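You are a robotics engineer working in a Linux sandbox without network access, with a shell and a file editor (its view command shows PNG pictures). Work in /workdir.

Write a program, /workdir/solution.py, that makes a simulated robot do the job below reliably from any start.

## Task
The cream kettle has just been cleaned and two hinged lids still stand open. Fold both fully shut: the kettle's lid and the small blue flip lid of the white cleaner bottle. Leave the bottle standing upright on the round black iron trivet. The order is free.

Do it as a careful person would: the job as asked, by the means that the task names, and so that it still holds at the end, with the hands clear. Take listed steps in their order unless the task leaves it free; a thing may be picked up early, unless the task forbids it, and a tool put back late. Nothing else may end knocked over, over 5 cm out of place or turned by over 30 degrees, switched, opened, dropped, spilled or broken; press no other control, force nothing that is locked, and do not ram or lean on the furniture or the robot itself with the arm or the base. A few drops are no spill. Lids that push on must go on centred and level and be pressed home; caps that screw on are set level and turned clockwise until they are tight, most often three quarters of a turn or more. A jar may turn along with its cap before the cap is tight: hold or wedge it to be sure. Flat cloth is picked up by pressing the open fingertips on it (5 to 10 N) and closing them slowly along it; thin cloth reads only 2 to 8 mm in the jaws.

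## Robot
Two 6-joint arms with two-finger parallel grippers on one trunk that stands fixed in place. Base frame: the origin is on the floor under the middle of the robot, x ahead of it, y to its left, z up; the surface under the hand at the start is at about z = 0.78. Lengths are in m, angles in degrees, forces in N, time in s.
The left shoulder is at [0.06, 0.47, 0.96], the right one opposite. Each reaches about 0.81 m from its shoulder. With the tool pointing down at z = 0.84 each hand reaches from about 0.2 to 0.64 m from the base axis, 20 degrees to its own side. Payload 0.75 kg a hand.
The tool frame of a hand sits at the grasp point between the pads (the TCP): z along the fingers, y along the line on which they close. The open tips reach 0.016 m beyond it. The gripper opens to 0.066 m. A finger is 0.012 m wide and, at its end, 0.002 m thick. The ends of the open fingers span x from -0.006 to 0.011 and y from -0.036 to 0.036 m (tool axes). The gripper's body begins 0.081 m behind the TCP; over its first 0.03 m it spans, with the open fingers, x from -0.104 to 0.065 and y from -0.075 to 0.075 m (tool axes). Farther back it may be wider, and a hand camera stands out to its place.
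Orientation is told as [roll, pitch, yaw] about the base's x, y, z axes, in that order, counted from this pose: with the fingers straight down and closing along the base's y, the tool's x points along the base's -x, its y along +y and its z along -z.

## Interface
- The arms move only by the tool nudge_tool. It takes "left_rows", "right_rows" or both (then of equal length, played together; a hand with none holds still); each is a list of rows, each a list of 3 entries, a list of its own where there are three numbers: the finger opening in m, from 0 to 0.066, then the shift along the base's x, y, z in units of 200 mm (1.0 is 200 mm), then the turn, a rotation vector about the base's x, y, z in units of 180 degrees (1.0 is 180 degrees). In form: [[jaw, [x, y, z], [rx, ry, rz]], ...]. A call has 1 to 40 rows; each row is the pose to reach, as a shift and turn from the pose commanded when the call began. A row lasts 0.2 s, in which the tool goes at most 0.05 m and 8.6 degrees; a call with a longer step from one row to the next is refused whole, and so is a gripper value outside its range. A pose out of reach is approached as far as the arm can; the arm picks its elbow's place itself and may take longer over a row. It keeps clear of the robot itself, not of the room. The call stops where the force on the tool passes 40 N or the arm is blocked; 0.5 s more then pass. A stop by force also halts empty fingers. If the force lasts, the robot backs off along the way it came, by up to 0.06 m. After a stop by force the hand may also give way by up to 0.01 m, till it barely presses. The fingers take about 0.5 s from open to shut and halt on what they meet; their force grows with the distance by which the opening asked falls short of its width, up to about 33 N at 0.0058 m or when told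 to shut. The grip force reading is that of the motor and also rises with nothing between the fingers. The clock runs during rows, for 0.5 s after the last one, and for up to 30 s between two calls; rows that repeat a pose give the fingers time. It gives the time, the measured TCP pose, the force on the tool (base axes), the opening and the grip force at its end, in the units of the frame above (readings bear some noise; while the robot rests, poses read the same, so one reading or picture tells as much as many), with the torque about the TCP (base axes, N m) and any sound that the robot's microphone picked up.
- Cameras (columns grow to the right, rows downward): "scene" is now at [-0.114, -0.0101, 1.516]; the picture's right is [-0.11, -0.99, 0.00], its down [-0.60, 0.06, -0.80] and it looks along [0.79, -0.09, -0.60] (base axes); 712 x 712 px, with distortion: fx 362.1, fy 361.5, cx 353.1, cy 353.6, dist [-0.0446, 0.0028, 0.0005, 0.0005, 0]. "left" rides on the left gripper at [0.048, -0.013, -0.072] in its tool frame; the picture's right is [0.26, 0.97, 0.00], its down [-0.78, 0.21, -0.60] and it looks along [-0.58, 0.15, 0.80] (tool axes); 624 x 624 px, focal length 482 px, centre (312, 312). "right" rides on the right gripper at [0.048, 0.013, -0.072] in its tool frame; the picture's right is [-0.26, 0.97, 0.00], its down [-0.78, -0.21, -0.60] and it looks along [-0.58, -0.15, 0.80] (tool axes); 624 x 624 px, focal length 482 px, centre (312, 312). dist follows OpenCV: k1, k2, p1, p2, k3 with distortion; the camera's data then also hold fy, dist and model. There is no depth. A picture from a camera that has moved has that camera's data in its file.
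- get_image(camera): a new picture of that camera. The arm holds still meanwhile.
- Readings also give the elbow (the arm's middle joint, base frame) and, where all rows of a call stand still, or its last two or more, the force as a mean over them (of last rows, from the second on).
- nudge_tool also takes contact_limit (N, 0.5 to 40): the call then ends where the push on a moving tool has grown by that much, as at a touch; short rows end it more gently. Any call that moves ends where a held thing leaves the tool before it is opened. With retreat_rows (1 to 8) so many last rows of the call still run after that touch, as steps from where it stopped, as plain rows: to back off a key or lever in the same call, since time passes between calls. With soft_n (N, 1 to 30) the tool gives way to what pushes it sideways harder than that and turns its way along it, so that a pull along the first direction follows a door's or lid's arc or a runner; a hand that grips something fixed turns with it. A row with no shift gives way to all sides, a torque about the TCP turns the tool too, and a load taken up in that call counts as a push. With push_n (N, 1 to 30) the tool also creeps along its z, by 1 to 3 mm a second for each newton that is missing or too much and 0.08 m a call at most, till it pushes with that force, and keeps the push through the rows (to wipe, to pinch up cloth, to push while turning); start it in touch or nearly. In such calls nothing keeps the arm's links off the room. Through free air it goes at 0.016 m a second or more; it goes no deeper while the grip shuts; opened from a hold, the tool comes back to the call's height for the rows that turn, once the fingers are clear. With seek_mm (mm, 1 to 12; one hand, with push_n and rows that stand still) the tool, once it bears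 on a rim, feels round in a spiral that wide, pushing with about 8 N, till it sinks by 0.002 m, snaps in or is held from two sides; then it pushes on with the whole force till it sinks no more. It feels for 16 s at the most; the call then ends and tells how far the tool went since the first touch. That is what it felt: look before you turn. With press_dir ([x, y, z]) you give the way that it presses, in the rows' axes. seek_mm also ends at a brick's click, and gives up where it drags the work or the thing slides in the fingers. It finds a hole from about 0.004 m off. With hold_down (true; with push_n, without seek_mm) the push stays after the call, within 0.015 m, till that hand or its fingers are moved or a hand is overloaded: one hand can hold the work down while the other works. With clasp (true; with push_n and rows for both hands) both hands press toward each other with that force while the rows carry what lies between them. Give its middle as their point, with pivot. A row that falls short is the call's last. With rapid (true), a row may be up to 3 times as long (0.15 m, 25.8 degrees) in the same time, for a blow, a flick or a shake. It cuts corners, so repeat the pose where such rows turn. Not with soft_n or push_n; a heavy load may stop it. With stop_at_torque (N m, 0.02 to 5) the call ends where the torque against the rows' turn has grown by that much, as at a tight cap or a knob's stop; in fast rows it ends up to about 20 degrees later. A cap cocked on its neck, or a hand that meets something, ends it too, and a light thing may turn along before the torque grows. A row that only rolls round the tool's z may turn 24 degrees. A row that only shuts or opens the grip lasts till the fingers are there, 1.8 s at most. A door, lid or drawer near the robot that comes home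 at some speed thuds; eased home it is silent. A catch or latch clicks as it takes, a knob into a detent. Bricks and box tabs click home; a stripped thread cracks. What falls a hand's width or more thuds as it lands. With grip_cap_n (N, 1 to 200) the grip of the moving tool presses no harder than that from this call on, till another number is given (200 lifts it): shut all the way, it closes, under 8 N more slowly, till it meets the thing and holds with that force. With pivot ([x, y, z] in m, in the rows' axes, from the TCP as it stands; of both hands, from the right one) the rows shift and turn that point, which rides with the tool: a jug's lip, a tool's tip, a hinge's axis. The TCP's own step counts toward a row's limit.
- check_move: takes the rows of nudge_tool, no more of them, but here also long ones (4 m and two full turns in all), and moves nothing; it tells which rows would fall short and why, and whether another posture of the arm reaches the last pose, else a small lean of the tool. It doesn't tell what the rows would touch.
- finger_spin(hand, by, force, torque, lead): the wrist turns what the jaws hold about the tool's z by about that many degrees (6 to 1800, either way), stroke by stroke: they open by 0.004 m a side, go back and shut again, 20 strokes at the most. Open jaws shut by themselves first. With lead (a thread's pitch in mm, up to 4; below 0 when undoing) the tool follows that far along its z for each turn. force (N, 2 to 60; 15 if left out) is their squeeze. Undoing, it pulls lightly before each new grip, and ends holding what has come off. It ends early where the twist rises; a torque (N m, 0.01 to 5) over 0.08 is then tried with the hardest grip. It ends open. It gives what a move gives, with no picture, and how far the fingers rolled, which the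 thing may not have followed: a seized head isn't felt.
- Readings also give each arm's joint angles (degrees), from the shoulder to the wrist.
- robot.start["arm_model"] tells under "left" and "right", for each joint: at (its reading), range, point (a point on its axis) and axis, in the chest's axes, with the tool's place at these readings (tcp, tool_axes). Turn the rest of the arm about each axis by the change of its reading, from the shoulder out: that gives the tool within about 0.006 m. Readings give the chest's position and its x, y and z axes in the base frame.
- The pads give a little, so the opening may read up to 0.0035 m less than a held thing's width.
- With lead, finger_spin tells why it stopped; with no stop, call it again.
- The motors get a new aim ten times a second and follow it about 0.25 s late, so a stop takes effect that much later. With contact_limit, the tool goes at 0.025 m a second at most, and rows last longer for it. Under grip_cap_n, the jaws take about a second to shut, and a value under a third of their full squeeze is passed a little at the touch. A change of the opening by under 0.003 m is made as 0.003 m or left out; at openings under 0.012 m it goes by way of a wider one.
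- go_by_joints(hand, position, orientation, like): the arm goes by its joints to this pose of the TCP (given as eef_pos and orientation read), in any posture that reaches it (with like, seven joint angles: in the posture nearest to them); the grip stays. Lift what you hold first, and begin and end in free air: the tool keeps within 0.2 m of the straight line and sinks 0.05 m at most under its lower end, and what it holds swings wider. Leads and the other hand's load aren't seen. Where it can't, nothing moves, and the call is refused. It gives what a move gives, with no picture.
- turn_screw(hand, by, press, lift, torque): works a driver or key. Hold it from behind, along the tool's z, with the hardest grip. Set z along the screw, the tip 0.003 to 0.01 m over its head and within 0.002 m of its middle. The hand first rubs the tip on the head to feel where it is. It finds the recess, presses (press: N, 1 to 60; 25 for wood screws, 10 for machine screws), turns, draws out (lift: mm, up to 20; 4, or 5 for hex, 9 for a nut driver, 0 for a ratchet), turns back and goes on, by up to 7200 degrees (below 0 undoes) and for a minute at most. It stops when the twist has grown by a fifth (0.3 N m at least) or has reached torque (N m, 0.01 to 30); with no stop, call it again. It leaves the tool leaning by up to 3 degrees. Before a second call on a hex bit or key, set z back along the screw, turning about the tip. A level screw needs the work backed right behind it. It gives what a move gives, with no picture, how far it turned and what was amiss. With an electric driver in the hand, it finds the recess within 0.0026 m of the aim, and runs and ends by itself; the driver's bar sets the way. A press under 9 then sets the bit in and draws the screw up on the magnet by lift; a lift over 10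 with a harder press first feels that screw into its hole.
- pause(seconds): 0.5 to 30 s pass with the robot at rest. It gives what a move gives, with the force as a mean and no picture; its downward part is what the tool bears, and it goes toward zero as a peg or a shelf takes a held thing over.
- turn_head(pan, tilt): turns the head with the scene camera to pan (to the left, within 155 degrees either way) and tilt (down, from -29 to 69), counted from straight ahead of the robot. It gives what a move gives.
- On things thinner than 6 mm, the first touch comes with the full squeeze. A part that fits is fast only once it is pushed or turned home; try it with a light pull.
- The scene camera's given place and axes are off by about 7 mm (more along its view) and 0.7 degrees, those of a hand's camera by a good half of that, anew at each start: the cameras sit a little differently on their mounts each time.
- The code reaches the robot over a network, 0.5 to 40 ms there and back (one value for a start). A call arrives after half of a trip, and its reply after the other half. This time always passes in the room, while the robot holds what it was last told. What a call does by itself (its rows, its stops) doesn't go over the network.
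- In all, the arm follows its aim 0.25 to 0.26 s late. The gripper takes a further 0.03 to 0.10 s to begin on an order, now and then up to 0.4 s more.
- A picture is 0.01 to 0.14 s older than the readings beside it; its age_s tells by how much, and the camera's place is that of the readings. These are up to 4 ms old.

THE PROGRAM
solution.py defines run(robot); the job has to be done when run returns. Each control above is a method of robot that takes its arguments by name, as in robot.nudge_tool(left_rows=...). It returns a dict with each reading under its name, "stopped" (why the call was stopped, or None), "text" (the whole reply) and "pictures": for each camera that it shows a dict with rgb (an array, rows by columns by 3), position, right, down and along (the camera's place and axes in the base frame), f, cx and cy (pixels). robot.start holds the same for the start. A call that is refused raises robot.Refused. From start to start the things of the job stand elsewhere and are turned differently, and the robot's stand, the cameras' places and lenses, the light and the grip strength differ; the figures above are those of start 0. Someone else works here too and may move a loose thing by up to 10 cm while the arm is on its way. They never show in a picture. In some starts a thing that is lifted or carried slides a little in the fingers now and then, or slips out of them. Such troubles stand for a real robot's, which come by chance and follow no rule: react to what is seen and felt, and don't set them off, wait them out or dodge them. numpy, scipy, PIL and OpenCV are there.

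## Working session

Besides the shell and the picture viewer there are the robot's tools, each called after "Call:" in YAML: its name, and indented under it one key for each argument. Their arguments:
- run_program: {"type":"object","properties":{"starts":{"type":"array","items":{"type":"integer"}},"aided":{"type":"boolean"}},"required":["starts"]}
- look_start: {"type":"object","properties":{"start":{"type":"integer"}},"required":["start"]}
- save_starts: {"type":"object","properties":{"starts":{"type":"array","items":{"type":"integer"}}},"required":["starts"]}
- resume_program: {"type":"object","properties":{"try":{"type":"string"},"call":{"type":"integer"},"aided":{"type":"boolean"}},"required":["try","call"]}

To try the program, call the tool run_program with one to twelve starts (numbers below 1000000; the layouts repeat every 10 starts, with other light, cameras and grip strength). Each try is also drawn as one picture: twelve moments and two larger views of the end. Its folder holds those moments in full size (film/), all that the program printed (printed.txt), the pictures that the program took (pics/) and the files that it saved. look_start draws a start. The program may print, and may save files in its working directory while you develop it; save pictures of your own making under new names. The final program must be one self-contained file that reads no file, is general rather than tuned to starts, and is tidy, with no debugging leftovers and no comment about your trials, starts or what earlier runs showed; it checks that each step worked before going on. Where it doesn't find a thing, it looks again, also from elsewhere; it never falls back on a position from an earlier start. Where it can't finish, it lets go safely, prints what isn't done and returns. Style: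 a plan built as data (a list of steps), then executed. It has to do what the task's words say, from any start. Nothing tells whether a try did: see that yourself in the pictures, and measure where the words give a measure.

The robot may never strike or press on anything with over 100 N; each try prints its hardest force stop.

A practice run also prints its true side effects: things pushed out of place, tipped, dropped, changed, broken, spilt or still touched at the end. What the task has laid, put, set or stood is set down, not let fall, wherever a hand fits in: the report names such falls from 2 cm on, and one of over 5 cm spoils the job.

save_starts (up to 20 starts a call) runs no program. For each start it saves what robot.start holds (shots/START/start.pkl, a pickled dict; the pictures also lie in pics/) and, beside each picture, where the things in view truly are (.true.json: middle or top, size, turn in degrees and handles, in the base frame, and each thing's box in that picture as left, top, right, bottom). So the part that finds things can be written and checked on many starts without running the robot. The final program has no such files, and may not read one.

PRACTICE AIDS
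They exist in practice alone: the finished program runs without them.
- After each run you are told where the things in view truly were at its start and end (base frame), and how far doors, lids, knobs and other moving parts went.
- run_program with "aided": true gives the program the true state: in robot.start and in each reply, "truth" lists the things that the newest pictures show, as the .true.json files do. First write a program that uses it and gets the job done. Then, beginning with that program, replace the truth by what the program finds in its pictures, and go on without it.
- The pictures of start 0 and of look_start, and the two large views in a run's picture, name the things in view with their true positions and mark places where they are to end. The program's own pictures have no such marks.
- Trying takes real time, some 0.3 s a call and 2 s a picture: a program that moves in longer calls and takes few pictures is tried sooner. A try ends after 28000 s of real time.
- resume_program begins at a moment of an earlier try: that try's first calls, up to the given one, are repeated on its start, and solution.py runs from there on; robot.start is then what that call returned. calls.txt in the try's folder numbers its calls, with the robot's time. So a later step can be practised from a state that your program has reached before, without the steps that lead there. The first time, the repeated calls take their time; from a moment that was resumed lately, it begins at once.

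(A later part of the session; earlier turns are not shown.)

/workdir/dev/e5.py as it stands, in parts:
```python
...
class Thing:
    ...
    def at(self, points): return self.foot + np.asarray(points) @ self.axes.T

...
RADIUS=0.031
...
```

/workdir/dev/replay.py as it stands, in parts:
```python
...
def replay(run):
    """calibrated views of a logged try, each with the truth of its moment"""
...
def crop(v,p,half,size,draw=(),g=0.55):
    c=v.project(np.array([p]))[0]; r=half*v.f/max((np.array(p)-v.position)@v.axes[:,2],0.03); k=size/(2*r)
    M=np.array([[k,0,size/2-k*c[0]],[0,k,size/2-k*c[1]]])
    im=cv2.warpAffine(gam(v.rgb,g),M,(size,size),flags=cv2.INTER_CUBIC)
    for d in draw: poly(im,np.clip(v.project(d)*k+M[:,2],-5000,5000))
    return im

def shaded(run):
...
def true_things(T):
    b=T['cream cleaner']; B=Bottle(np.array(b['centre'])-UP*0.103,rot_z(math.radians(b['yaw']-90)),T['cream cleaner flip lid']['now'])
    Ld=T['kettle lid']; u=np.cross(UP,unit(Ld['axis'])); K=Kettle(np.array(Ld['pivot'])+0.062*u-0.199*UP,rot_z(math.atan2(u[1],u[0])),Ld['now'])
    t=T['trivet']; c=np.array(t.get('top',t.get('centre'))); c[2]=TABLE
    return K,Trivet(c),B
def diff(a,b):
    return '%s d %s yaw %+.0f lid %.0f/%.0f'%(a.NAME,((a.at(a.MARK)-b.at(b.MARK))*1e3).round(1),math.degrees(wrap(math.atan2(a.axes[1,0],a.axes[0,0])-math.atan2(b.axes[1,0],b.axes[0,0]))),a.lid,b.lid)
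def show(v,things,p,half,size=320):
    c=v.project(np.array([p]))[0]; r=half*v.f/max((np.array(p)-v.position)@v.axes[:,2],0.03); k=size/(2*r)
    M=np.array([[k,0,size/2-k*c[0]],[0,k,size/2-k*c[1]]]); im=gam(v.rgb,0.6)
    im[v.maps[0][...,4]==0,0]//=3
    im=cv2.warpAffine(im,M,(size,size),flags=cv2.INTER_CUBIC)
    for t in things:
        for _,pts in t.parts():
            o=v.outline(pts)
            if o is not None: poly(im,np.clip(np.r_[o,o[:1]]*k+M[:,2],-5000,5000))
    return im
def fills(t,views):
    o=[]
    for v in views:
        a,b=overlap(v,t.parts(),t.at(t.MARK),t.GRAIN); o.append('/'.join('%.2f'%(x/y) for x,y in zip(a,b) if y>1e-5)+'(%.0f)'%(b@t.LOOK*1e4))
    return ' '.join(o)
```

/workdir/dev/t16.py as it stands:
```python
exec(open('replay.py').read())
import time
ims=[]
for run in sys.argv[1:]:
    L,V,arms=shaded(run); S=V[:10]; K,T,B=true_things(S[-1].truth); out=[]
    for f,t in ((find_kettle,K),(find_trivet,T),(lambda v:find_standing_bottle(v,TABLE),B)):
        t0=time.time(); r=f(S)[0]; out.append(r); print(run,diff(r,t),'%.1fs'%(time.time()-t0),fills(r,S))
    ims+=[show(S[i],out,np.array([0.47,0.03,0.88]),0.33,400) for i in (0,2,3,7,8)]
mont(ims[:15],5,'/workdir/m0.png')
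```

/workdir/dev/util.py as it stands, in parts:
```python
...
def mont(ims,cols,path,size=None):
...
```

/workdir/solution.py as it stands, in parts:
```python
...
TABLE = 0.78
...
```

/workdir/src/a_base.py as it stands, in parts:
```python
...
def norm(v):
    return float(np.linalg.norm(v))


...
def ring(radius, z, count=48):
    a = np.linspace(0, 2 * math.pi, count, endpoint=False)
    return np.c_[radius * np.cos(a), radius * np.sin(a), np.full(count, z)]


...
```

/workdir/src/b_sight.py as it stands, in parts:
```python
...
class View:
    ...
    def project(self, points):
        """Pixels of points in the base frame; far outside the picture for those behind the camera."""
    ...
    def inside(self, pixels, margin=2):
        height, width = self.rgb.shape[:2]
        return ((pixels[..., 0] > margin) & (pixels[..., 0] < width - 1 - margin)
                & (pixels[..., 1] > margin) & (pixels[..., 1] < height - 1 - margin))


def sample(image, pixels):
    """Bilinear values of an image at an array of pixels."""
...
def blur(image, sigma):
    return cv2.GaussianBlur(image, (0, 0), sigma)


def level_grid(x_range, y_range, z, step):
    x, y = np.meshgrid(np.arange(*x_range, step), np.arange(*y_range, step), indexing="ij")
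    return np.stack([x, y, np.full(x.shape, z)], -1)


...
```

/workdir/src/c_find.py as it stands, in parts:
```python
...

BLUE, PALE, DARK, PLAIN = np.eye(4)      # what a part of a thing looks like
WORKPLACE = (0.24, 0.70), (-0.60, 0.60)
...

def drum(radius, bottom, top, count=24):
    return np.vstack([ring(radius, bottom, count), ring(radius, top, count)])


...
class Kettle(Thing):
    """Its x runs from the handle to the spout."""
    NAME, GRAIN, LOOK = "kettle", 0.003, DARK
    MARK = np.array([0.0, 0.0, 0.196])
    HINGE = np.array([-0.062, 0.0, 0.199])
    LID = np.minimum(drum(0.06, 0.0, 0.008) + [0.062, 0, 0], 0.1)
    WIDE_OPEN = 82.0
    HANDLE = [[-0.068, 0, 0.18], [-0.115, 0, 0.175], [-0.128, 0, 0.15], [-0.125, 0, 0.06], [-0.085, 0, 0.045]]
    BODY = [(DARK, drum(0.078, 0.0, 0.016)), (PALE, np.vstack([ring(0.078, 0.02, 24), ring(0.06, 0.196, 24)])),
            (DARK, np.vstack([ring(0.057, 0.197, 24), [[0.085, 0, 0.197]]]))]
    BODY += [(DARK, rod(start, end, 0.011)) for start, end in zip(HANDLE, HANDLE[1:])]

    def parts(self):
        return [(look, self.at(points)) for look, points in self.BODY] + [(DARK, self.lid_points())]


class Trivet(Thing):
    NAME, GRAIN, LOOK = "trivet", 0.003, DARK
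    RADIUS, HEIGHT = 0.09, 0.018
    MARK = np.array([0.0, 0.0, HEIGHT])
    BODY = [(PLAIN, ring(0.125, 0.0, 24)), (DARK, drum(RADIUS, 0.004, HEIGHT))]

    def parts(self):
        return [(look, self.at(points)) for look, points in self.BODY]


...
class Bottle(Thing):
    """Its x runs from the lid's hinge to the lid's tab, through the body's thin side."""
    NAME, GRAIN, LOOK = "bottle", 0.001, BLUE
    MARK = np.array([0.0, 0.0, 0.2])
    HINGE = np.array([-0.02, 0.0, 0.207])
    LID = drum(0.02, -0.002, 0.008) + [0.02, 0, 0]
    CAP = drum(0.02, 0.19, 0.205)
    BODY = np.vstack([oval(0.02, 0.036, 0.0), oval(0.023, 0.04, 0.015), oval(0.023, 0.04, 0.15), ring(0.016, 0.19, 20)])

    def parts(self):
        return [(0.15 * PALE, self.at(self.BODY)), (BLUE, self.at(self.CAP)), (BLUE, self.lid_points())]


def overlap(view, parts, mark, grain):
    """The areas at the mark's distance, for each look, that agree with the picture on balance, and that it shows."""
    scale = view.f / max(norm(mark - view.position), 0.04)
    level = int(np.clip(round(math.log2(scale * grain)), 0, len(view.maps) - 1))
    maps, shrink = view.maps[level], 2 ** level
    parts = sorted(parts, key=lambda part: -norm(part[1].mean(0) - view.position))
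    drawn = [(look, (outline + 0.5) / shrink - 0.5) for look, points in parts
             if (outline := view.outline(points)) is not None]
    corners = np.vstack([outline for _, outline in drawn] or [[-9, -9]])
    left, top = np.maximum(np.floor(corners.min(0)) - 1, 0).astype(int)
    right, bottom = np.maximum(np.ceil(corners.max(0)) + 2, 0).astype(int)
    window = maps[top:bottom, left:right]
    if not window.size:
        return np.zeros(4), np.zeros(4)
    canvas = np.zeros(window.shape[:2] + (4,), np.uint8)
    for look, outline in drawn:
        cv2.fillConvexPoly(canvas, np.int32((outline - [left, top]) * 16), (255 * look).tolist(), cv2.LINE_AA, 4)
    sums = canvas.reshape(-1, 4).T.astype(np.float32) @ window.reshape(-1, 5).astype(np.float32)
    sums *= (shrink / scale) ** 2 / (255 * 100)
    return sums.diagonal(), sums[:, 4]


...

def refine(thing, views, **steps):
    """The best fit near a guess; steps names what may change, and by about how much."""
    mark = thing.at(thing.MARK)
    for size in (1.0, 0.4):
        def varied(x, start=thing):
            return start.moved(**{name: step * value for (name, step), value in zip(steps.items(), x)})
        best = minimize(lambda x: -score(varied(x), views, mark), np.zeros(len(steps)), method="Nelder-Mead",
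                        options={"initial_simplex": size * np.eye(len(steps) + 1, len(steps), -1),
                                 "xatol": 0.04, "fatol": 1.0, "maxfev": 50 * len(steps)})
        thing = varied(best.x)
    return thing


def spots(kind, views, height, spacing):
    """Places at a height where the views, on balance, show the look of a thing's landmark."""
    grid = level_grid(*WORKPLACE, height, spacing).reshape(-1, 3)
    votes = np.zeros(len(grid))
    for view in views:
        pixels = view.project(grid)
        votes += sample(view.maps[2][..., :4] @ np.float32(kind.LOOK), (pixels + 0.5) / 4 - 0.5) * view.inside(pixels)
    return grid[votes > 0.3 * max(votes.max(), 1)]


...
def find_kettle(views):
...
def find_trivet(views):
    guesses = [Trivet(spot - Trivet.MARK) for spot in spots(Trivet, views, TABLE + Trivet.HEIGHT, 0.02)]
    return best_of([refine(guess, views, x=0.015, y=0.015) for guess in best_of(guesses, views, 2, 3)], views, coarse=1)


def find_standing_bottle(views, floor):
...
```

View /workdir/start0/pics/000_scene.png

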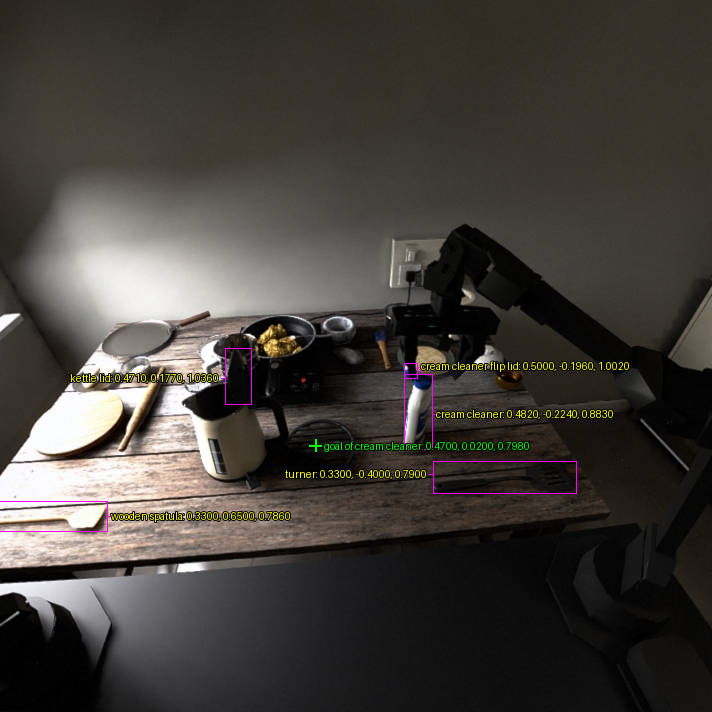

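```bash
cd /workdir/dev; cat util.py; time python t16.py 006_start2 006_start5 006_start7
```

```text
import numpy as np, json, pickle, cv2
from PIL import Image
def proj(c,P):
    P=np.atleast_2d(np.array(P,float))-np.array(c['position'])
    x=P@np.array(c['right']); y=P@np.array(c['down']); z=P@np.array(c['along'])
    x=x/z;y=y/z
    if 'dist' in c:
        k1,k2,p1,p2,k3=c['dist']; r=x*x+y*y; g=1+k1*r+k2*r*r+k3*r**3
        x,y=x*g+2*p1*x*y+p2*(r+2*x*x), y*g+p1*(r+2*y*y)+2*p2*x*y
    return np.c_[c['cx']+c['f']*x, c['cy']+c.get('fy',c['f'])*y]
def load(s):
    d=pickle.load(open(f'/workdir/shots/{s}/start.pkl','rb'))
    t={}
    for x in json.load(open(f'/workdir/shots/{s}/pics/000_scene.true.json'))['things']: t.setdefault(x['name'],x)
    return d,t
def gam(a,g=0.6): return (255*(a/255.)**g).astype('uint8')
def circ(c,r,n=48):
    a=np.linspace(0,2*np.pi,n); return np.c_[c[0]+r*np.cos(a),c[1]+r*np.sin(a),np.full(n,c[2])]
def poly(im,p,col=(0,255,0),k=1):
    cv2.polylines(im,[np.int32(np.round(p*k*16))],False,col,1,cv2.LINE_AA,4)
def mont(ims,cols,path,size=None):
    if size: ims=[cv2.resize(i,size,interpolation=cv2.INTER_AREA) for i in ims]
    h=max(i.shape[0] for i in ims); w=max(i.shape[1] for i in ims); rows=(len(ims)+cols-1)//cols
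    o=np.zeros((rows*h,cols*w,3),'uint8')
    for k,i in enumerate(ims):
        if i.ndim==2: i=np.dstack([i]*3)
        o[(k//cols)*h:(k//cols)*h+i.shape[0],(k%cols)*w:(k%cols)*w+i.shape[1]]=i
    Image.fromarray(o).save(path)
006_start2 kettle d [ 5.5 -0.2  0. ] yaw -1 lid 82/82 2.6s 0.23/0.66(175) (0) -0.12/0.75(112) -0.39/0.71(215) -0.48/0.74(20) 0.33/0.84(174) 0.19/0.33(179) 0.49/0.38(179) 0.35/0.68(171) 0.22/0.65(175)
006_start2 trivet d [-5.1  4.2  0. ] yaw +0 lid 0/0 0.5s 0.86/0.01(224) 0.52/0.40(241) 0.57/0.31(269) 0.63/0.32(304) 0.67/0.26(288) -0.06(0) 0.75/-0.31(341) 0.74/-0.19(202) 0.81/-0.18(127) 0.86/0.00(224)
006_start2 bottle d [ 4.7 -1.5  0. ] yaw -4 lid 117/120 1.5s 0.52/0.40(27) 0.78/0.74(20) 0.81/0.78(40) 0.98/0.78(6) 0.56(0) (0) 0.44(0) 0.80/0.70(38) (0) 0.52/0.39(27)
006_start5 kettle d [-9.7  4.3  0. ] yaw +0 lid 82/82 2.8s 0.55/0.67(179) (0) 0.02/0.70(71) 0.35/0.73(256) 0.84(3) 0.32/0.81(179) 0.13/0.30(166) 0.73/0.46(181) 0.70/0.60(143) 0.52/0.68(179)
006_start5 trivet d [-10.2   2.    0. ] yaw +0 lid 0/0 0.5s 0.88/-0.03(218) 0.42/0.63(30) 0.77/0.19(252) 0.73/0.13(248) 0.80/0.02(208) 0.98/-0.46(109) 0.87/-0.07(268) 0.81/0.18(265) 0.82/0.21(252) 0.89/-0.06(218)
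006_start5 bottle d [-7.1  5.7  0. ] yaw -4 lid 116/120 0.8s -0.18/0.14(30) 0.83/0.69(22) 0.79/0.68(26) 0.81/0.68(30) 0.83/0.71(24) (0) 0.37(0) 0.07/0.52(36) (0) -0.18/0.13(30)
006_start7 kettle d [  87.9 -123.9    0. ] yaw -142 lid 82/82 2.8s -0.39/0.41(177) -0.11/0.30(94) -0.11/0.11(192) -0.16/0.54(155) -0.18/0.66(80) -0.49/0.78(246) -0.48/0.62(215) -0.48/0.67(163) -0.48/0.44(193) -0.39/0.41(177)
006_start7 trivet d [ -5. -16.   0.] yaw +0 lid 0/0 0.6s 0.79/-0.11(220) 0.47/0.48(209) 0.64/0.34(242) 0.79/0.13(282) 0.63/0.27(271) 0.89/-0.74(15) 0.92/-0.46(343) 0.91/-0.42(229) 0.93/-0.40(140) 0.78/-0.10(220)
006_start7 bottle d [2.7 3.9 0. ] yaw -2 lid 119/120 0.9s 0.43/-0.03(19) 0.75/0.08(17) 0.79/0.79(32) 0.87/0.48(25) 0.49/0.24(8) (0) 0.37(0) 0.73/0.39(31) (0) 0.44/-0.03(19)
real	0m18.660s
user	0m18.095s
sys	0m0.361s
```

View /workdir/m0.png

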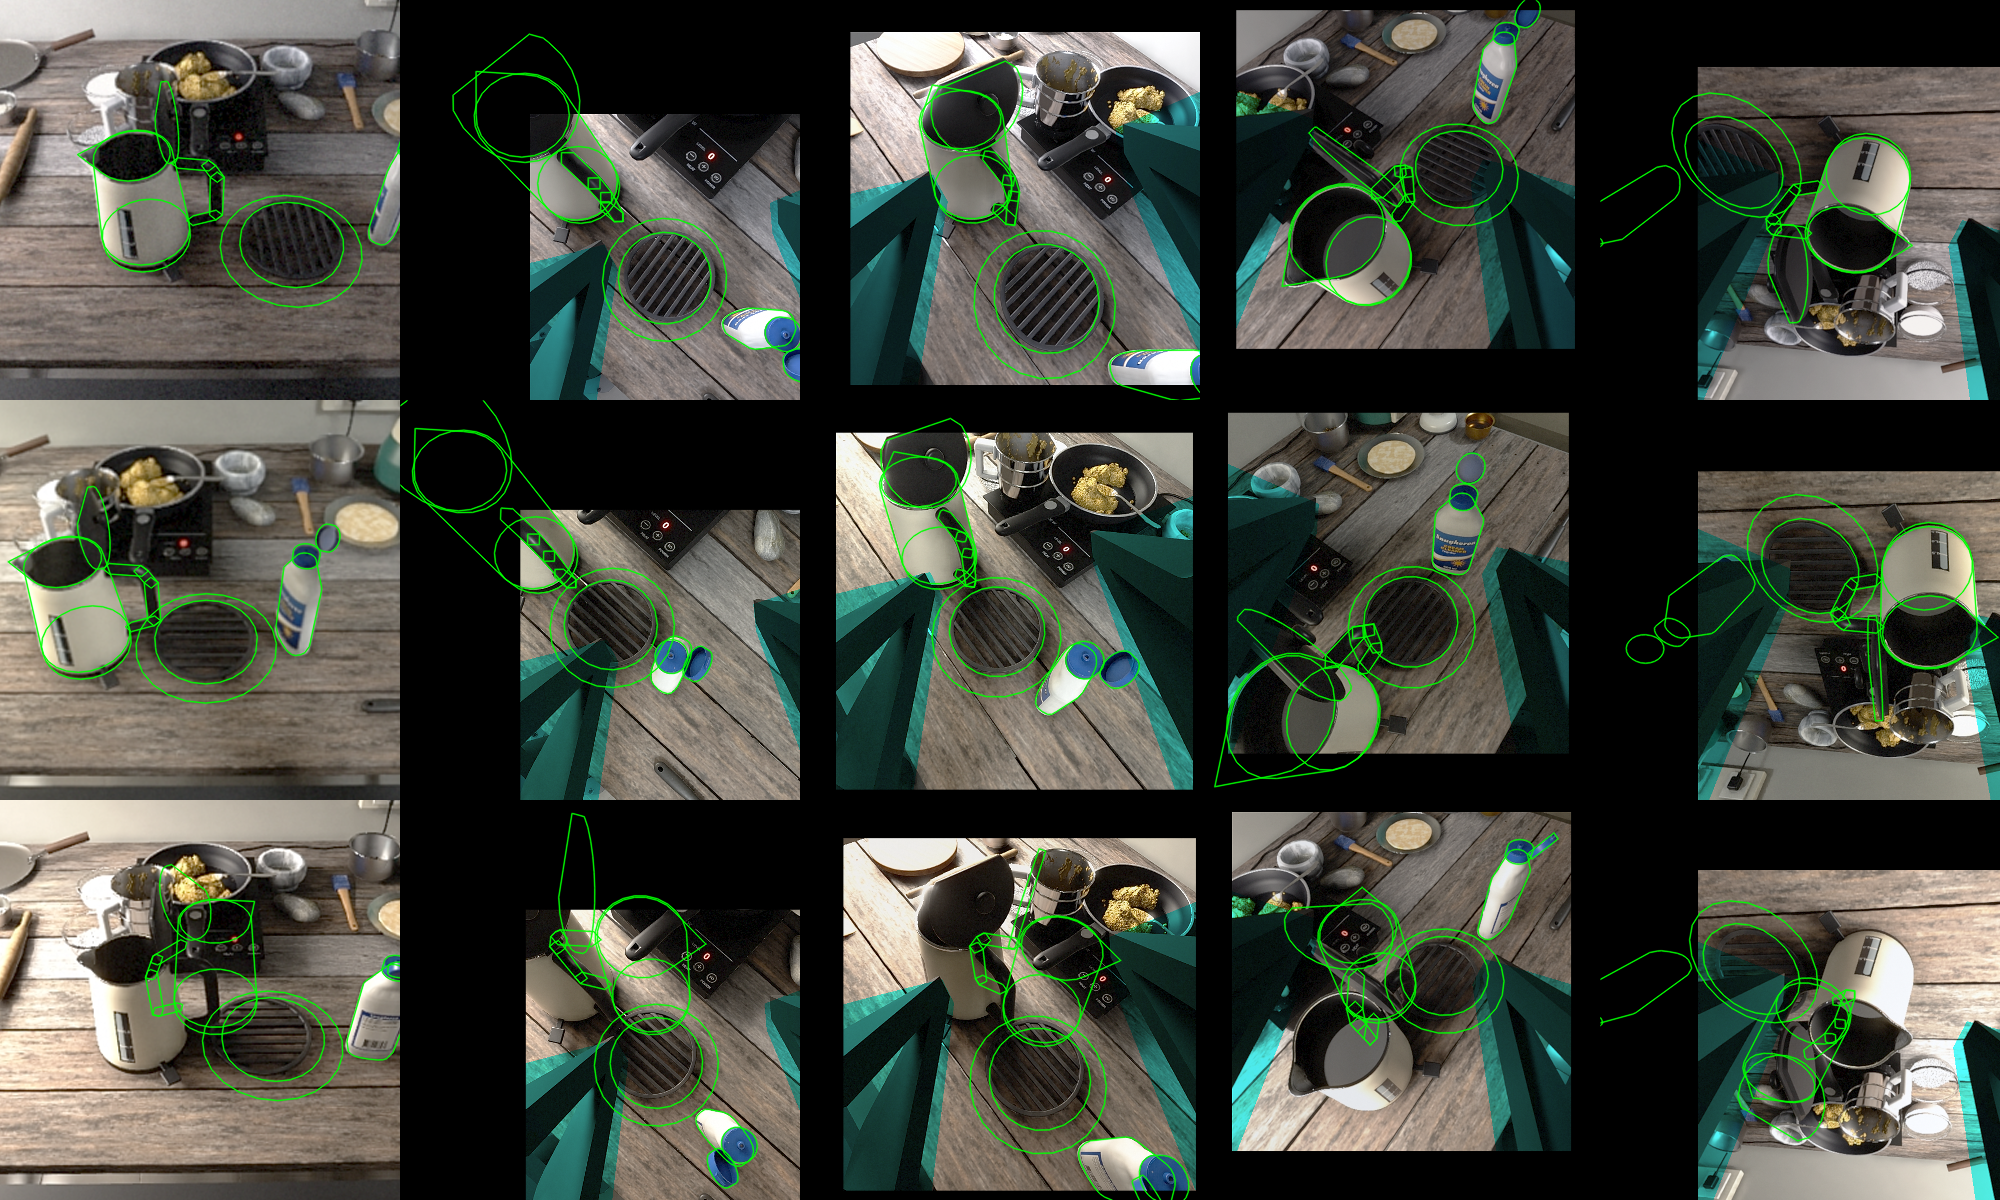

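```bash
cd /workdir/dev; cat > t19.py <<'E'
exec(open('replay.py').read())
L,V,arms=shaded('006_start2'); S=V[:10]; K,T,B=true_things(S[-1].truth)
k=find_kettle(S)[0]; t=find_trivet(S)[0]; b=find_standing_bottle(S,TABLE)[0]
ims=[show(S[i],[k],k.at([0,0,.13]),0.19,480) for i in (3,7,8,6)]+[crop(S[i],t.at([0,0,.01]),0.12,480) for i in (2,3,7,4)]+[show(S[i],[b],b.at([0,0,.12]),0.14,480) for i in (1,2,7,0)]
mont(ims,4,'/workdir/m0.png')
print(S[-1].truth['trivet'], S[-1].truth['cream cleaner'])
E
python t19.py
```

```text
{'name': 'trivet', 'top': [0.456, -0.131, 0.798], 'size': [0.122, 0.122], 'yaw': 6.0} {'name': 'cream cleaner', 'centre': [0.482, -0.297, 0.883], 'size': [0.08, 0.046, 0.205], 'yaw': 152.0, 'tilt': 0, 'foot_top_z': [0.78, 0.985]}
```

View /workdir/m0.png

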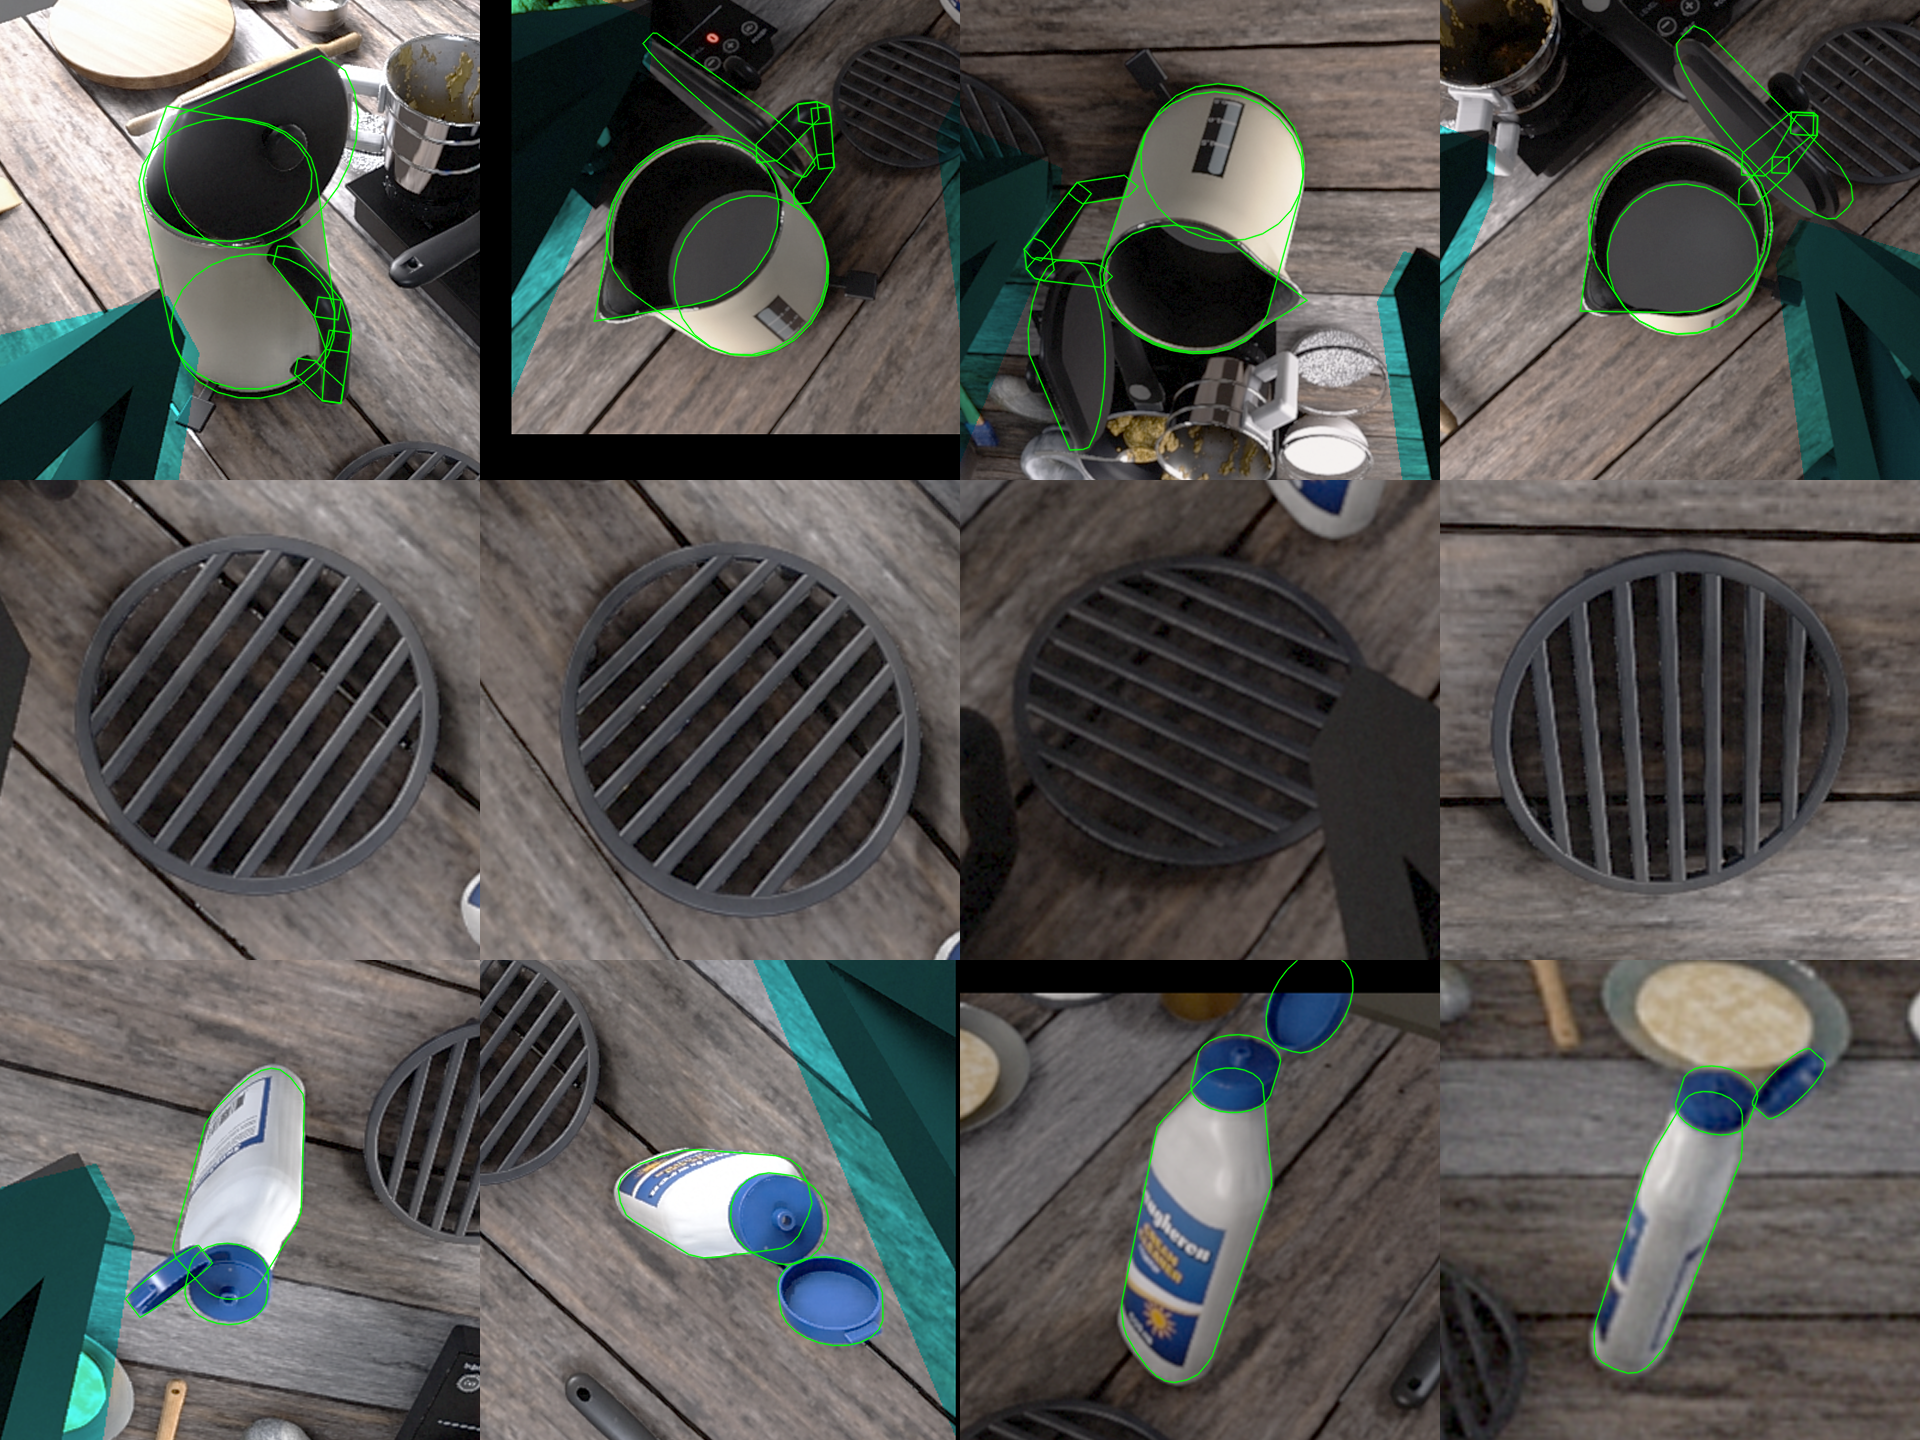

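```bash
cd /workdir; cp src/c_find.py dev/c_find_v1.py; python - <<'E'
s=open('src/c_find.py').read()
a=s.index('BLUE, PALE, DARK, PLAIN = np.eye(4)'); b=s.index('def drum(')
s=s[:a]+'''# What a part of a thing looks like. Edges are expected between parts, and against the background, as their SHADE differs.
BLUE, PALE, DARK, SHADE = np.eye(4)
BACKGROUND = 0.5 * SHADE
WORKPLACE = (0.22, 0.66), (-0.55, 0.55)


def halved(image):
    height, width = image.shape[0] // 2, image.shape[1] // 2
    return image[:2 * height, :2 * width].reshape(height, 2, width, 2, -1).mean((1, 3))


def grain(image, floor):
    """Which way the edges of an image run, as cosine and sine of twice their angle; zero below a floor of contrast."""
    dx, dy = (cv2.Sobel(image, cv2.CV_32F, *order, scale=1 / 8) for order in ((1, 0), (0, 1)))
    xx, yy, xy = ((a * b).mean(2) for a, b in ((dx, dx), (dy, dy), (dx, dy)))
    return np.dstack([xx - yy, 2 * xy]) / (xx + yy + floor ** 2)[..., None]


def evidence(view, hidden, table_colours):
    """Gives a view maps, fine to coarse, of how blue, pale and dark it is beside the table, and of its edges."""
    free = np.ones(view.rgb.shape[:2], np.uint8)
    for points in hidden:
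        outline = view.outline(points)
        if outline is not None:
            cv2.fillConvexPoly(free, np.int32(outline), 0)
    log = np.log(blur(view.rgb.astype(np.float32), 0.7) + 6)
    pixels = view.project(level_grid((0.28, 0.62), (-0.45, 0.45), TABLE, 0.01))
    pixels = pixels[view.inside(pixels) & (sample(free, pixels) > 0)]
    if len(pixels) > 300:
        table_colours.append(np.median(sample(log, pixels), axis=0))
    log -= np.median(table_colours or log.reshape(-1, 3), axis=0)
    light = log.mean(2)
    blue = np.tanh((log[..., 2] - log[..., 0] - 0.6) / 0.2)
    dark = np.tanh((-light - 0.45) / 0.5)
    pale = np.maximum(np.tanh((light - 0.1) / 0.35), 0.5 * blue)
    maps = np.dstack([blue, pale, dark, np.ones_like(blue)]) * free[..., None]
    view.maps = []
    for _ in range(5):
        view.maps.append(np.int8(100 * np.dstack([maps, grain(blur(log, 0.6), FLOOR) * maps[..., 3:]])))
        maps, log = halved(maps), halved(log)


FLOOR=0.1
'''+s[b:]
s=s.replace('''    NAME, GRAIN, LOOK = "kettle", 0.003, DARK''','''    NAME, GRAIN, BAND, LOOK = "kettle", 0.003, 0.06, DARK''')
s=s.replace('(PALE, np.vstack([ring(0.078, 0.02, 24), ring(0.06, 0.196, 24)]))','(PALE + SHADE, np.vstack([ring(0.078, 0.02, 24), ring(0.06, 0.196, 24)]))')
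s=s.replace('''    NAME, GRAIN, LOOK = "trivet", 0.003, DARK''','''    NAME, GRAIN, BAND, LOOK = "trivet", 0.003, 0.2, DARK''')
s=s.replace('BODY = [(PLAIN, ring(0.125, 0.0, 24)), (DARK, drum(RADIUS, 0.004, HEIGHT))]','BODY = [(DARK + 0.2 * SHADE, drum(RADIUS, 0.008, HEIGHT)), (DARK, ring(0.081, HEIGHT, 24))]')
s=s.replace('''    NAME, GRAIN, LOOK = "bottle", 0.001, BLUE''','''    NAME, GRAIN, BAND, LOOK = "bottle", 0.001, 0.012, BLUE''')
s=s.replace('(0.15 * PALE, self.at(self.BODY))','(0.15 * PALE + 0.8 * SHADE, self.at(self.BODY))')
a=s.index('def overlap('); b=s.index('def refine(')
s=s[:a]+'''def overlap(view, parts, mark, size):
    """How much of the parts' blue, pale and dark areas and of their edges a view bears out, and how much it shows."""
    scale = view.f / max(norm(mark - view.position), 0.04)
    level = int(np.clip(round(math.log2(scale * size)), 0, len(view.maps) - 1))
    maps, shrink = view.maps[level], 2 ** level
    parts = sorted(parts, key=lambda part: -norm(part[1].mean(0) - view.position))
    drawn = [(look, (outline + 0.5) / shrink - 0.5) for look, points in parts
             if (outline := view.outline(points)) is not None]
    corners = np.vstack([outline for _, outline in drawn] or [[-9, -9]])
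    left, top = np.maximum(np.floor(corners.min(0)) - 2, 0).astype(int)
    right, bottom = np.maximum(np.ceil(corners.max(0)) + 3, 0).astype(int)
    window = maps[top:bottom, left:right]
    if not window.size:
        return np.zeros((2, 4))
    canvas = np.full(window.shape[:2] + (4,), 255 * BACKGROUND, np.uint8)
    for look, outline in drawn:
        cv2.fillConvexPoly(canvas, np.int32((outline - [left, top]) * 16), (255 * look).tolist(), cv2.LINE_AA, 4)
    dx, dy = (d.ravel() / np.float32(8) for d in cv2.spatialGradient(np.ascontiguousarray(canvas[..., 3])))
    edge = np.hypot(dx, dy) + 1e-6
    expected = np.vstack([canvas.reshape(-1, 4).T[:3], edge, (dx * dx - dy * dy) / edge, 2 * dx * dy / edge])
    sums = expected @ window.reshape(-1, 6).astype(np.float32) / (255 * 100)
    pixel = shrink / scale
    return np.array([[*sums.diagonal()[:3], sums[4, 4] + sums[5, 5]], sums[:4, 3]]) * pixel ** np.array([2, 2, 2, 1])


def score(thing, views, mark=None, coarse=1):
    parts, mark = thing.parts(), thing.at(thing.MARK) if mark is None else mark
    return sum(overlap(view, parts, mark, coarse * thing.GRAIN)[0] for view in views) @ [1, 1, 1, thing.BAND]


'''+s[b:]
s=s.replace("view.maps[2][..., :4] @ np.float32(kind.LOOK)","view.maps[2][..., :3] @ np.float32(kind.LOOK[:3])")
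open('src/c_find.py','w').write(s)
r=open('dev/replay.py').read()
r=r.replace("v.maps[0][...,4]==0","v.maps[0][...,3]==0")
a=r.index('def fills')
r=r[:a]+'''def fills(t,views):
    a=sum(overlap(v,t.parts(),t.at(t.MARK),t.GRAIN) for v in views)
    return '/'.join('%.2f'%(x/y) for x,y in zip(*a) if y>1e-5)
'''
open('dev/replay.py','w').write(r)
E
cd dev; cat > t18.py <<'E'
exec(open('replay.py').read())
import time
for run in sys.argv[1:]:
    L,V,arms=shaded(run); S=V[:10]; tr=true_things(S[-1].truth); out=[]
    t0=time.time();ref=[find_kettle(S)[0],find_trivet(S)[0],find_standing_bottle(S,TABLE)[0]]
    print(run,'ALL',' | '.join(diff(r,t)+' '+fills(r,S) for r,t in zip(ref,tr)),'%.1fs'%(time.time()-t0))
    for sub in ([9],[9,1,5],[9,2],[9,7]):
        W=[V[i] for i in sub]; o=[]
        for f,t in zip((find_kettle,find_trivet,lambda v:find_standing_bottle(v,TABLE)),ref):
            r=f(W); o.append(diff(r[0],t)+' '+fills(r[0],W) if r else 'none')
        print('   ',sub,' | '.join(o))
E
(python t18.py 006_start2 006_start4 006_start5 > /tmp/a.txt & python t18.py 006_start6 006_start7 006_start8 > /tmp/b.txt; wait); cat /tmp/a.txt /tmp/b.txt
```

```text
006_start2 ALL kettle d [5.1 1.7 0. ] yaw -1 lid 82/82 0.45/0.61/0.59 | trivet d [2.4 2.3 0. ] yaw +0 lid 0/0 0.71/0.41 | bottle d [ 4.5 -1.1  0. ] yaw -2 lid 119/120 0.74/0.79/0.59 6.5s
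    [9] kettle d [-0.4 -1.3  0. ] yaw +1 lid 82/82 0.59/0.64/0.58 | trivet d [0.2 0.2 0. ] yaw +0 lid 0/0 0.86/0.38 | bottle d [ 0.8 -0.7  0. ] yaw -2 lid 119/119 0.59/0.71/0.58
    [9, 1, 5] kettle d [ 1.1 -0.5  0. ] yaw -0 lid 82/82 0.54/0.74/0.63 | trivet d [ 0.2 -0.9  0. ] yaw +0 lid 0/0 0.68/0.43 | bottle d [-0.6  0.2  0. ] yaw +0 lid 119/119 0.67/0.78/0.56
    [9, 2] kettle d [0.4 1.  0. ] yaw -0 lid 82/82 0.46/0.68/0.60 | trivet d [ 0.5 -0.   0. ] yaw +0 lid 0/0 0.71/0.41 | bottle d [-0.3 -0.   0. ] yaw -1 lid 117/119 0.73/0.76/0.60
    [9, 7] kettle d [-0.9 -1.6  0. ] yaw +0 lid 82/82 0.62/0.51/0.59 | trivet d [-0.4  0.8  0. ] yaw +0 lid 0/0 0.80/0.36 | bottle d [ 0.4 -0.8  0. ] yaw -0 lid 118/119 0.73/0.78/0.59
006_start4 ALL kettle d [ 4.6 -4.4  0. ] yaw -1 lid 82/82 0.42/0.65/0.57 | trivet d [ 1.4 -1.3  0. ] yaw +0 lid 0/0 0.76/0.37 | bottle d [ 1.6 -2.5  0. ] yaw +1 lid 119/120 0.73/0.67/0.57 5.4s
    [9] kettle d [-0.4 -0.7  0. ] yaw +1 lid 82/82 0.61/0.69/0.54 | trivet d [-1.  -0.2  0. ] yaw +0 lid 0/0 0.90/0.38 | bottle d [0.8 0.4 0. ] yaw +5 lid 112/119 0.60/0.58/0.61
    [9, 1, 5] kettle d [-0.1 -0.5  0. ] yaw +1 lid 82/82 0.50/0.74/0.59 | trivet d [-0.9  0.8  0. ] yaw +0 lid 0/0 0.71/0.36 | bottle d [-0.1  0.1  0. ] yaw -0 lid 118/119 0.70/0.59/0.58
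    [9, 2] kettle d [-0.7 -0.6  0. ] yaw +0 lid 82/82 0.50/0.72/0.59 | trivet d [ 0.4 -0.2  0. ] yaw +0 lid 0/0 0.72/0.39 | bottle d [0.4 0.1 0. ] yaw +1 lid 117/119 0.67/0.60/0.60
    [9, 7] kettle d [-0.3 -0.8  0. ] yaw +0 lid 82/82 0.64/0.61/0.56 | trivet d [-0.5  0.1  0. ] yaw +0 lid 0/0 0.91/0.36 | bottle d [ 0.4 -0.4  0. ] yaw +0 lid 120/119 0.68/0.71/0.54
006_start5 ALL kettle d [-9.7  5.9  0. ] yaw -0 lid 82/82 0.67/0.62/0.58 | trivet d [-9.5  7.   0. ] yaw +0 lid 0/0 0.83/0.39 | bottle d [-7.4  5.8  0. ] yaw -2 lid 117/120 0.47/0.60/0.55 6.2s
    [9] kettle d [-0.  -0.6  0. ] yaw -1 lid 82/82 0.78/0.67/0.58 | trivet d [-2.   1.4  0. ] yaw +0 lid 0/0 0.89/0.41 | bottle d [ 209.3 -182.1    0. ] yaw +164 lid 99/117 0.59/0.27/0.21
    [9, 1, 5] kettle d [-0.1 -0.7  0. ] yaw -0 lid 82/82 0.71/0.74/0.58 | trivet d [203.4  70.    0. ] yaw +0 lid 0/0 0.84/0.12 | bottle d [0.1 0.2 0. ] yaw +1 lid 119/117 0.35/0.58/0.53
    [9, 2] kettle d [-0.3 -0.4  0. ] yaw +0 lid 82/82 0.55/0.67/0.64 | trivet d [ 0.6 -0.1  0. ] yaw +0 lid 0/0 0.81/0.36 | bottle d [ 0.2 -0.4  0. ] yaw -1 lid 114/117 0.38/0.48/0.57
    [9, 7] kettle d [-0.8 -0.4  0. ] yaw +1 lid 82/82 0.79/0.56/0.55 | trivet d [-1.1  1.1  0. ] yaw +0 lid 0/0 0.85/0.43 | bottle d [ 0.1 -0.7  0. ] yaw -1 lid 0/117 0.34/0.55/0.49
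006_start6 ALL kettle d [-1.2  2.2  0. ] yaw -1 lid 82/82 0.31/0.67/0.57 | trivet d [-2.5  4.9  0. ] yaw +0 lid 0/0 0.73/0.36 | bottle d [-2.1  2.6  0. ] yaw -0 lid 118/120 0.72/0.62/0.58 5.5s
    [9] kettle d [-0.2 -0.9  0. ] yaw -1 lid 82/82 0.43/0.73/0.58 | trivet d [-1.4  0.2  0. ] yaw +0 lid 0/0 0.87/0.37 | bottle d [ 2.4 -0.7  0. ] yaw -0 lid 126/118 0.52/0.48/0.61
    [9, 1, 5] kettle d [ 0.2 -0.9  0. ] yaw -0 lid 82/82 0.39/0.81/0.62 | trivet d [222.7  65.5   0. ] yaw +0 lid 0/0 0.89/0.14 | bottle d [0.6 0.3 0. ] yaw +0 lid 120/118 0.66/0.54/0.58
    [9, 2] kettle d [0.2 0.9 0. ] yaw +0 lid 82/82 0.36/0.76/0.57 | trivet d [-0.8  0.2  0. ] yaw +0 lid 0/0 0.72/0.36 | bottle d [ 0.3 -0.6  0. ] yaw -1 lid 116/118 0.70/0.52/0.58
    [9, 7] kettle d [-1.4 -1.8  0. ] yaw +0 lid 82/82 0.44/0.58/0.57 | trivet d [-0.2  1.6  0. ] yaw +0 lid 0/0 0.89/0.37 | bottle d [ 0.6 -1.2  0. ] yaw +3 lid 124/118 0.63/0.62/0.59
006_start7 ALL kettle d [-1.4  7.3  0. ] yaw -0 lid 82/82 0.11/0.64/0.56 | trivet d [-0.4  8.   0. ] yaw +0 lid 0/0 0.76/0.38 | bottle d [3.  4.2 0. ] yaw +0 lid 120/120 0.72/0.48/0.55 4.4s
    [9] kettle d [-0.4 -1.3  0. ] yaw -0 lid 82/82 0.15/0.67/0.57 | trivet d [-1.3  0.6  0. ] yaw +0 lid 0/0 0.82/0.40 | bottle d [ 242.5 -128.5    0. ] yaw -62 lid 113/120 0.75/0.25/0.15
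    [9, 1, 5] kettle d [ 0.1 -1.1  0. ] yaw +1 lid 82/82 0.23/0.78/0.62 | trivet d [235.7  60.2   0. ] yaw +0 lid 0/0 0.90/0.08 | bottle d [-0.1  0.5  0. ] yaw -0 lid 120/120 0.67/0.37/0.54
    [9, 2] kettle d [-0.   0.8  0. ] yaw +0 lid 82/82 0.03/0.72/0.56 | trivet d [-0.8  0.3  0. ] yaw +0 lid 0/0 0.71/0.36 | bottle d [-0.2 -0.3  0. ] yaw -2 lid 118/120 0.72/0.37/0.57
    [9, 7] kettle d [-0.9 -1.2  0. ] yaw +1 lid 82/82 0.16/0.53/0.55 | trivet d [0.5 0.9 0. ] yaw +0 lid 0/0 0.88/0.38 | bottle d [ 0.3 -0.7  0. ] yaw -1 lid 121/120 0.67/0.43/0.50
006_start8 ALL kettle d [ 1.2 -3.7  0. ] yaw -1 lid 82/82 0.64/0.66/0.57 | trivet d [-3.  -2.6  0. ] yaw +0 lid 0/0 0.81/0.40 | bottle d [-3.8 -3.8  0. ] yaw -1 lid 119/120 0.60/0.68/0.57 4.6s
    [9] kettle d [-1.5 -0.3  0. ] yaw +0 lid 82/82 0.77/0.65/0.59 | trivet d [0.6 0.4 0. ] yaw +0 lid 0/0 0.91/0.43 | bottle d [ 2.4 -0.7  0. ] yaw +0 lid 124/119 0.20/0.56/0.62
    [9, 1, 5] kettle d [-0.2 -0.1  0. ] yaw +1 lid 82/82 0.73/0.71/0.59 | trivet d [-0.3 -0.6  0. ] yaw +0 lid 0/0 0.83/0.42 | bottle d [0.5 0.5 0. ] yaw -1 lid 121/119 0.52/0.67/0.60
    [9, 2] kettle d [-0.8 -0.7  0. ] yaw +0 lid 82/82 0.75/0.69/0.62 | trivet d [ 0.8 -0.3  0. ] yaw +0 lid 0/0 0.77/0.39 | bottle d [-0.5 -0.   0. ] yaw -0 lid 117/119 0.56/0.59/0.61
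    [9, 7] kettle d [-1.2 -0.8  0. ] yaw +1 lid 82/82 0.77/0.60/0.58 | trivet d [0.5 0.3 0. ] yaw +0 lid 0/0 0.92/0.41 | bottle d [ 0.7 -1.2  0. ] yaw +2 lid 123/119 0.45/0.61/0.55
```

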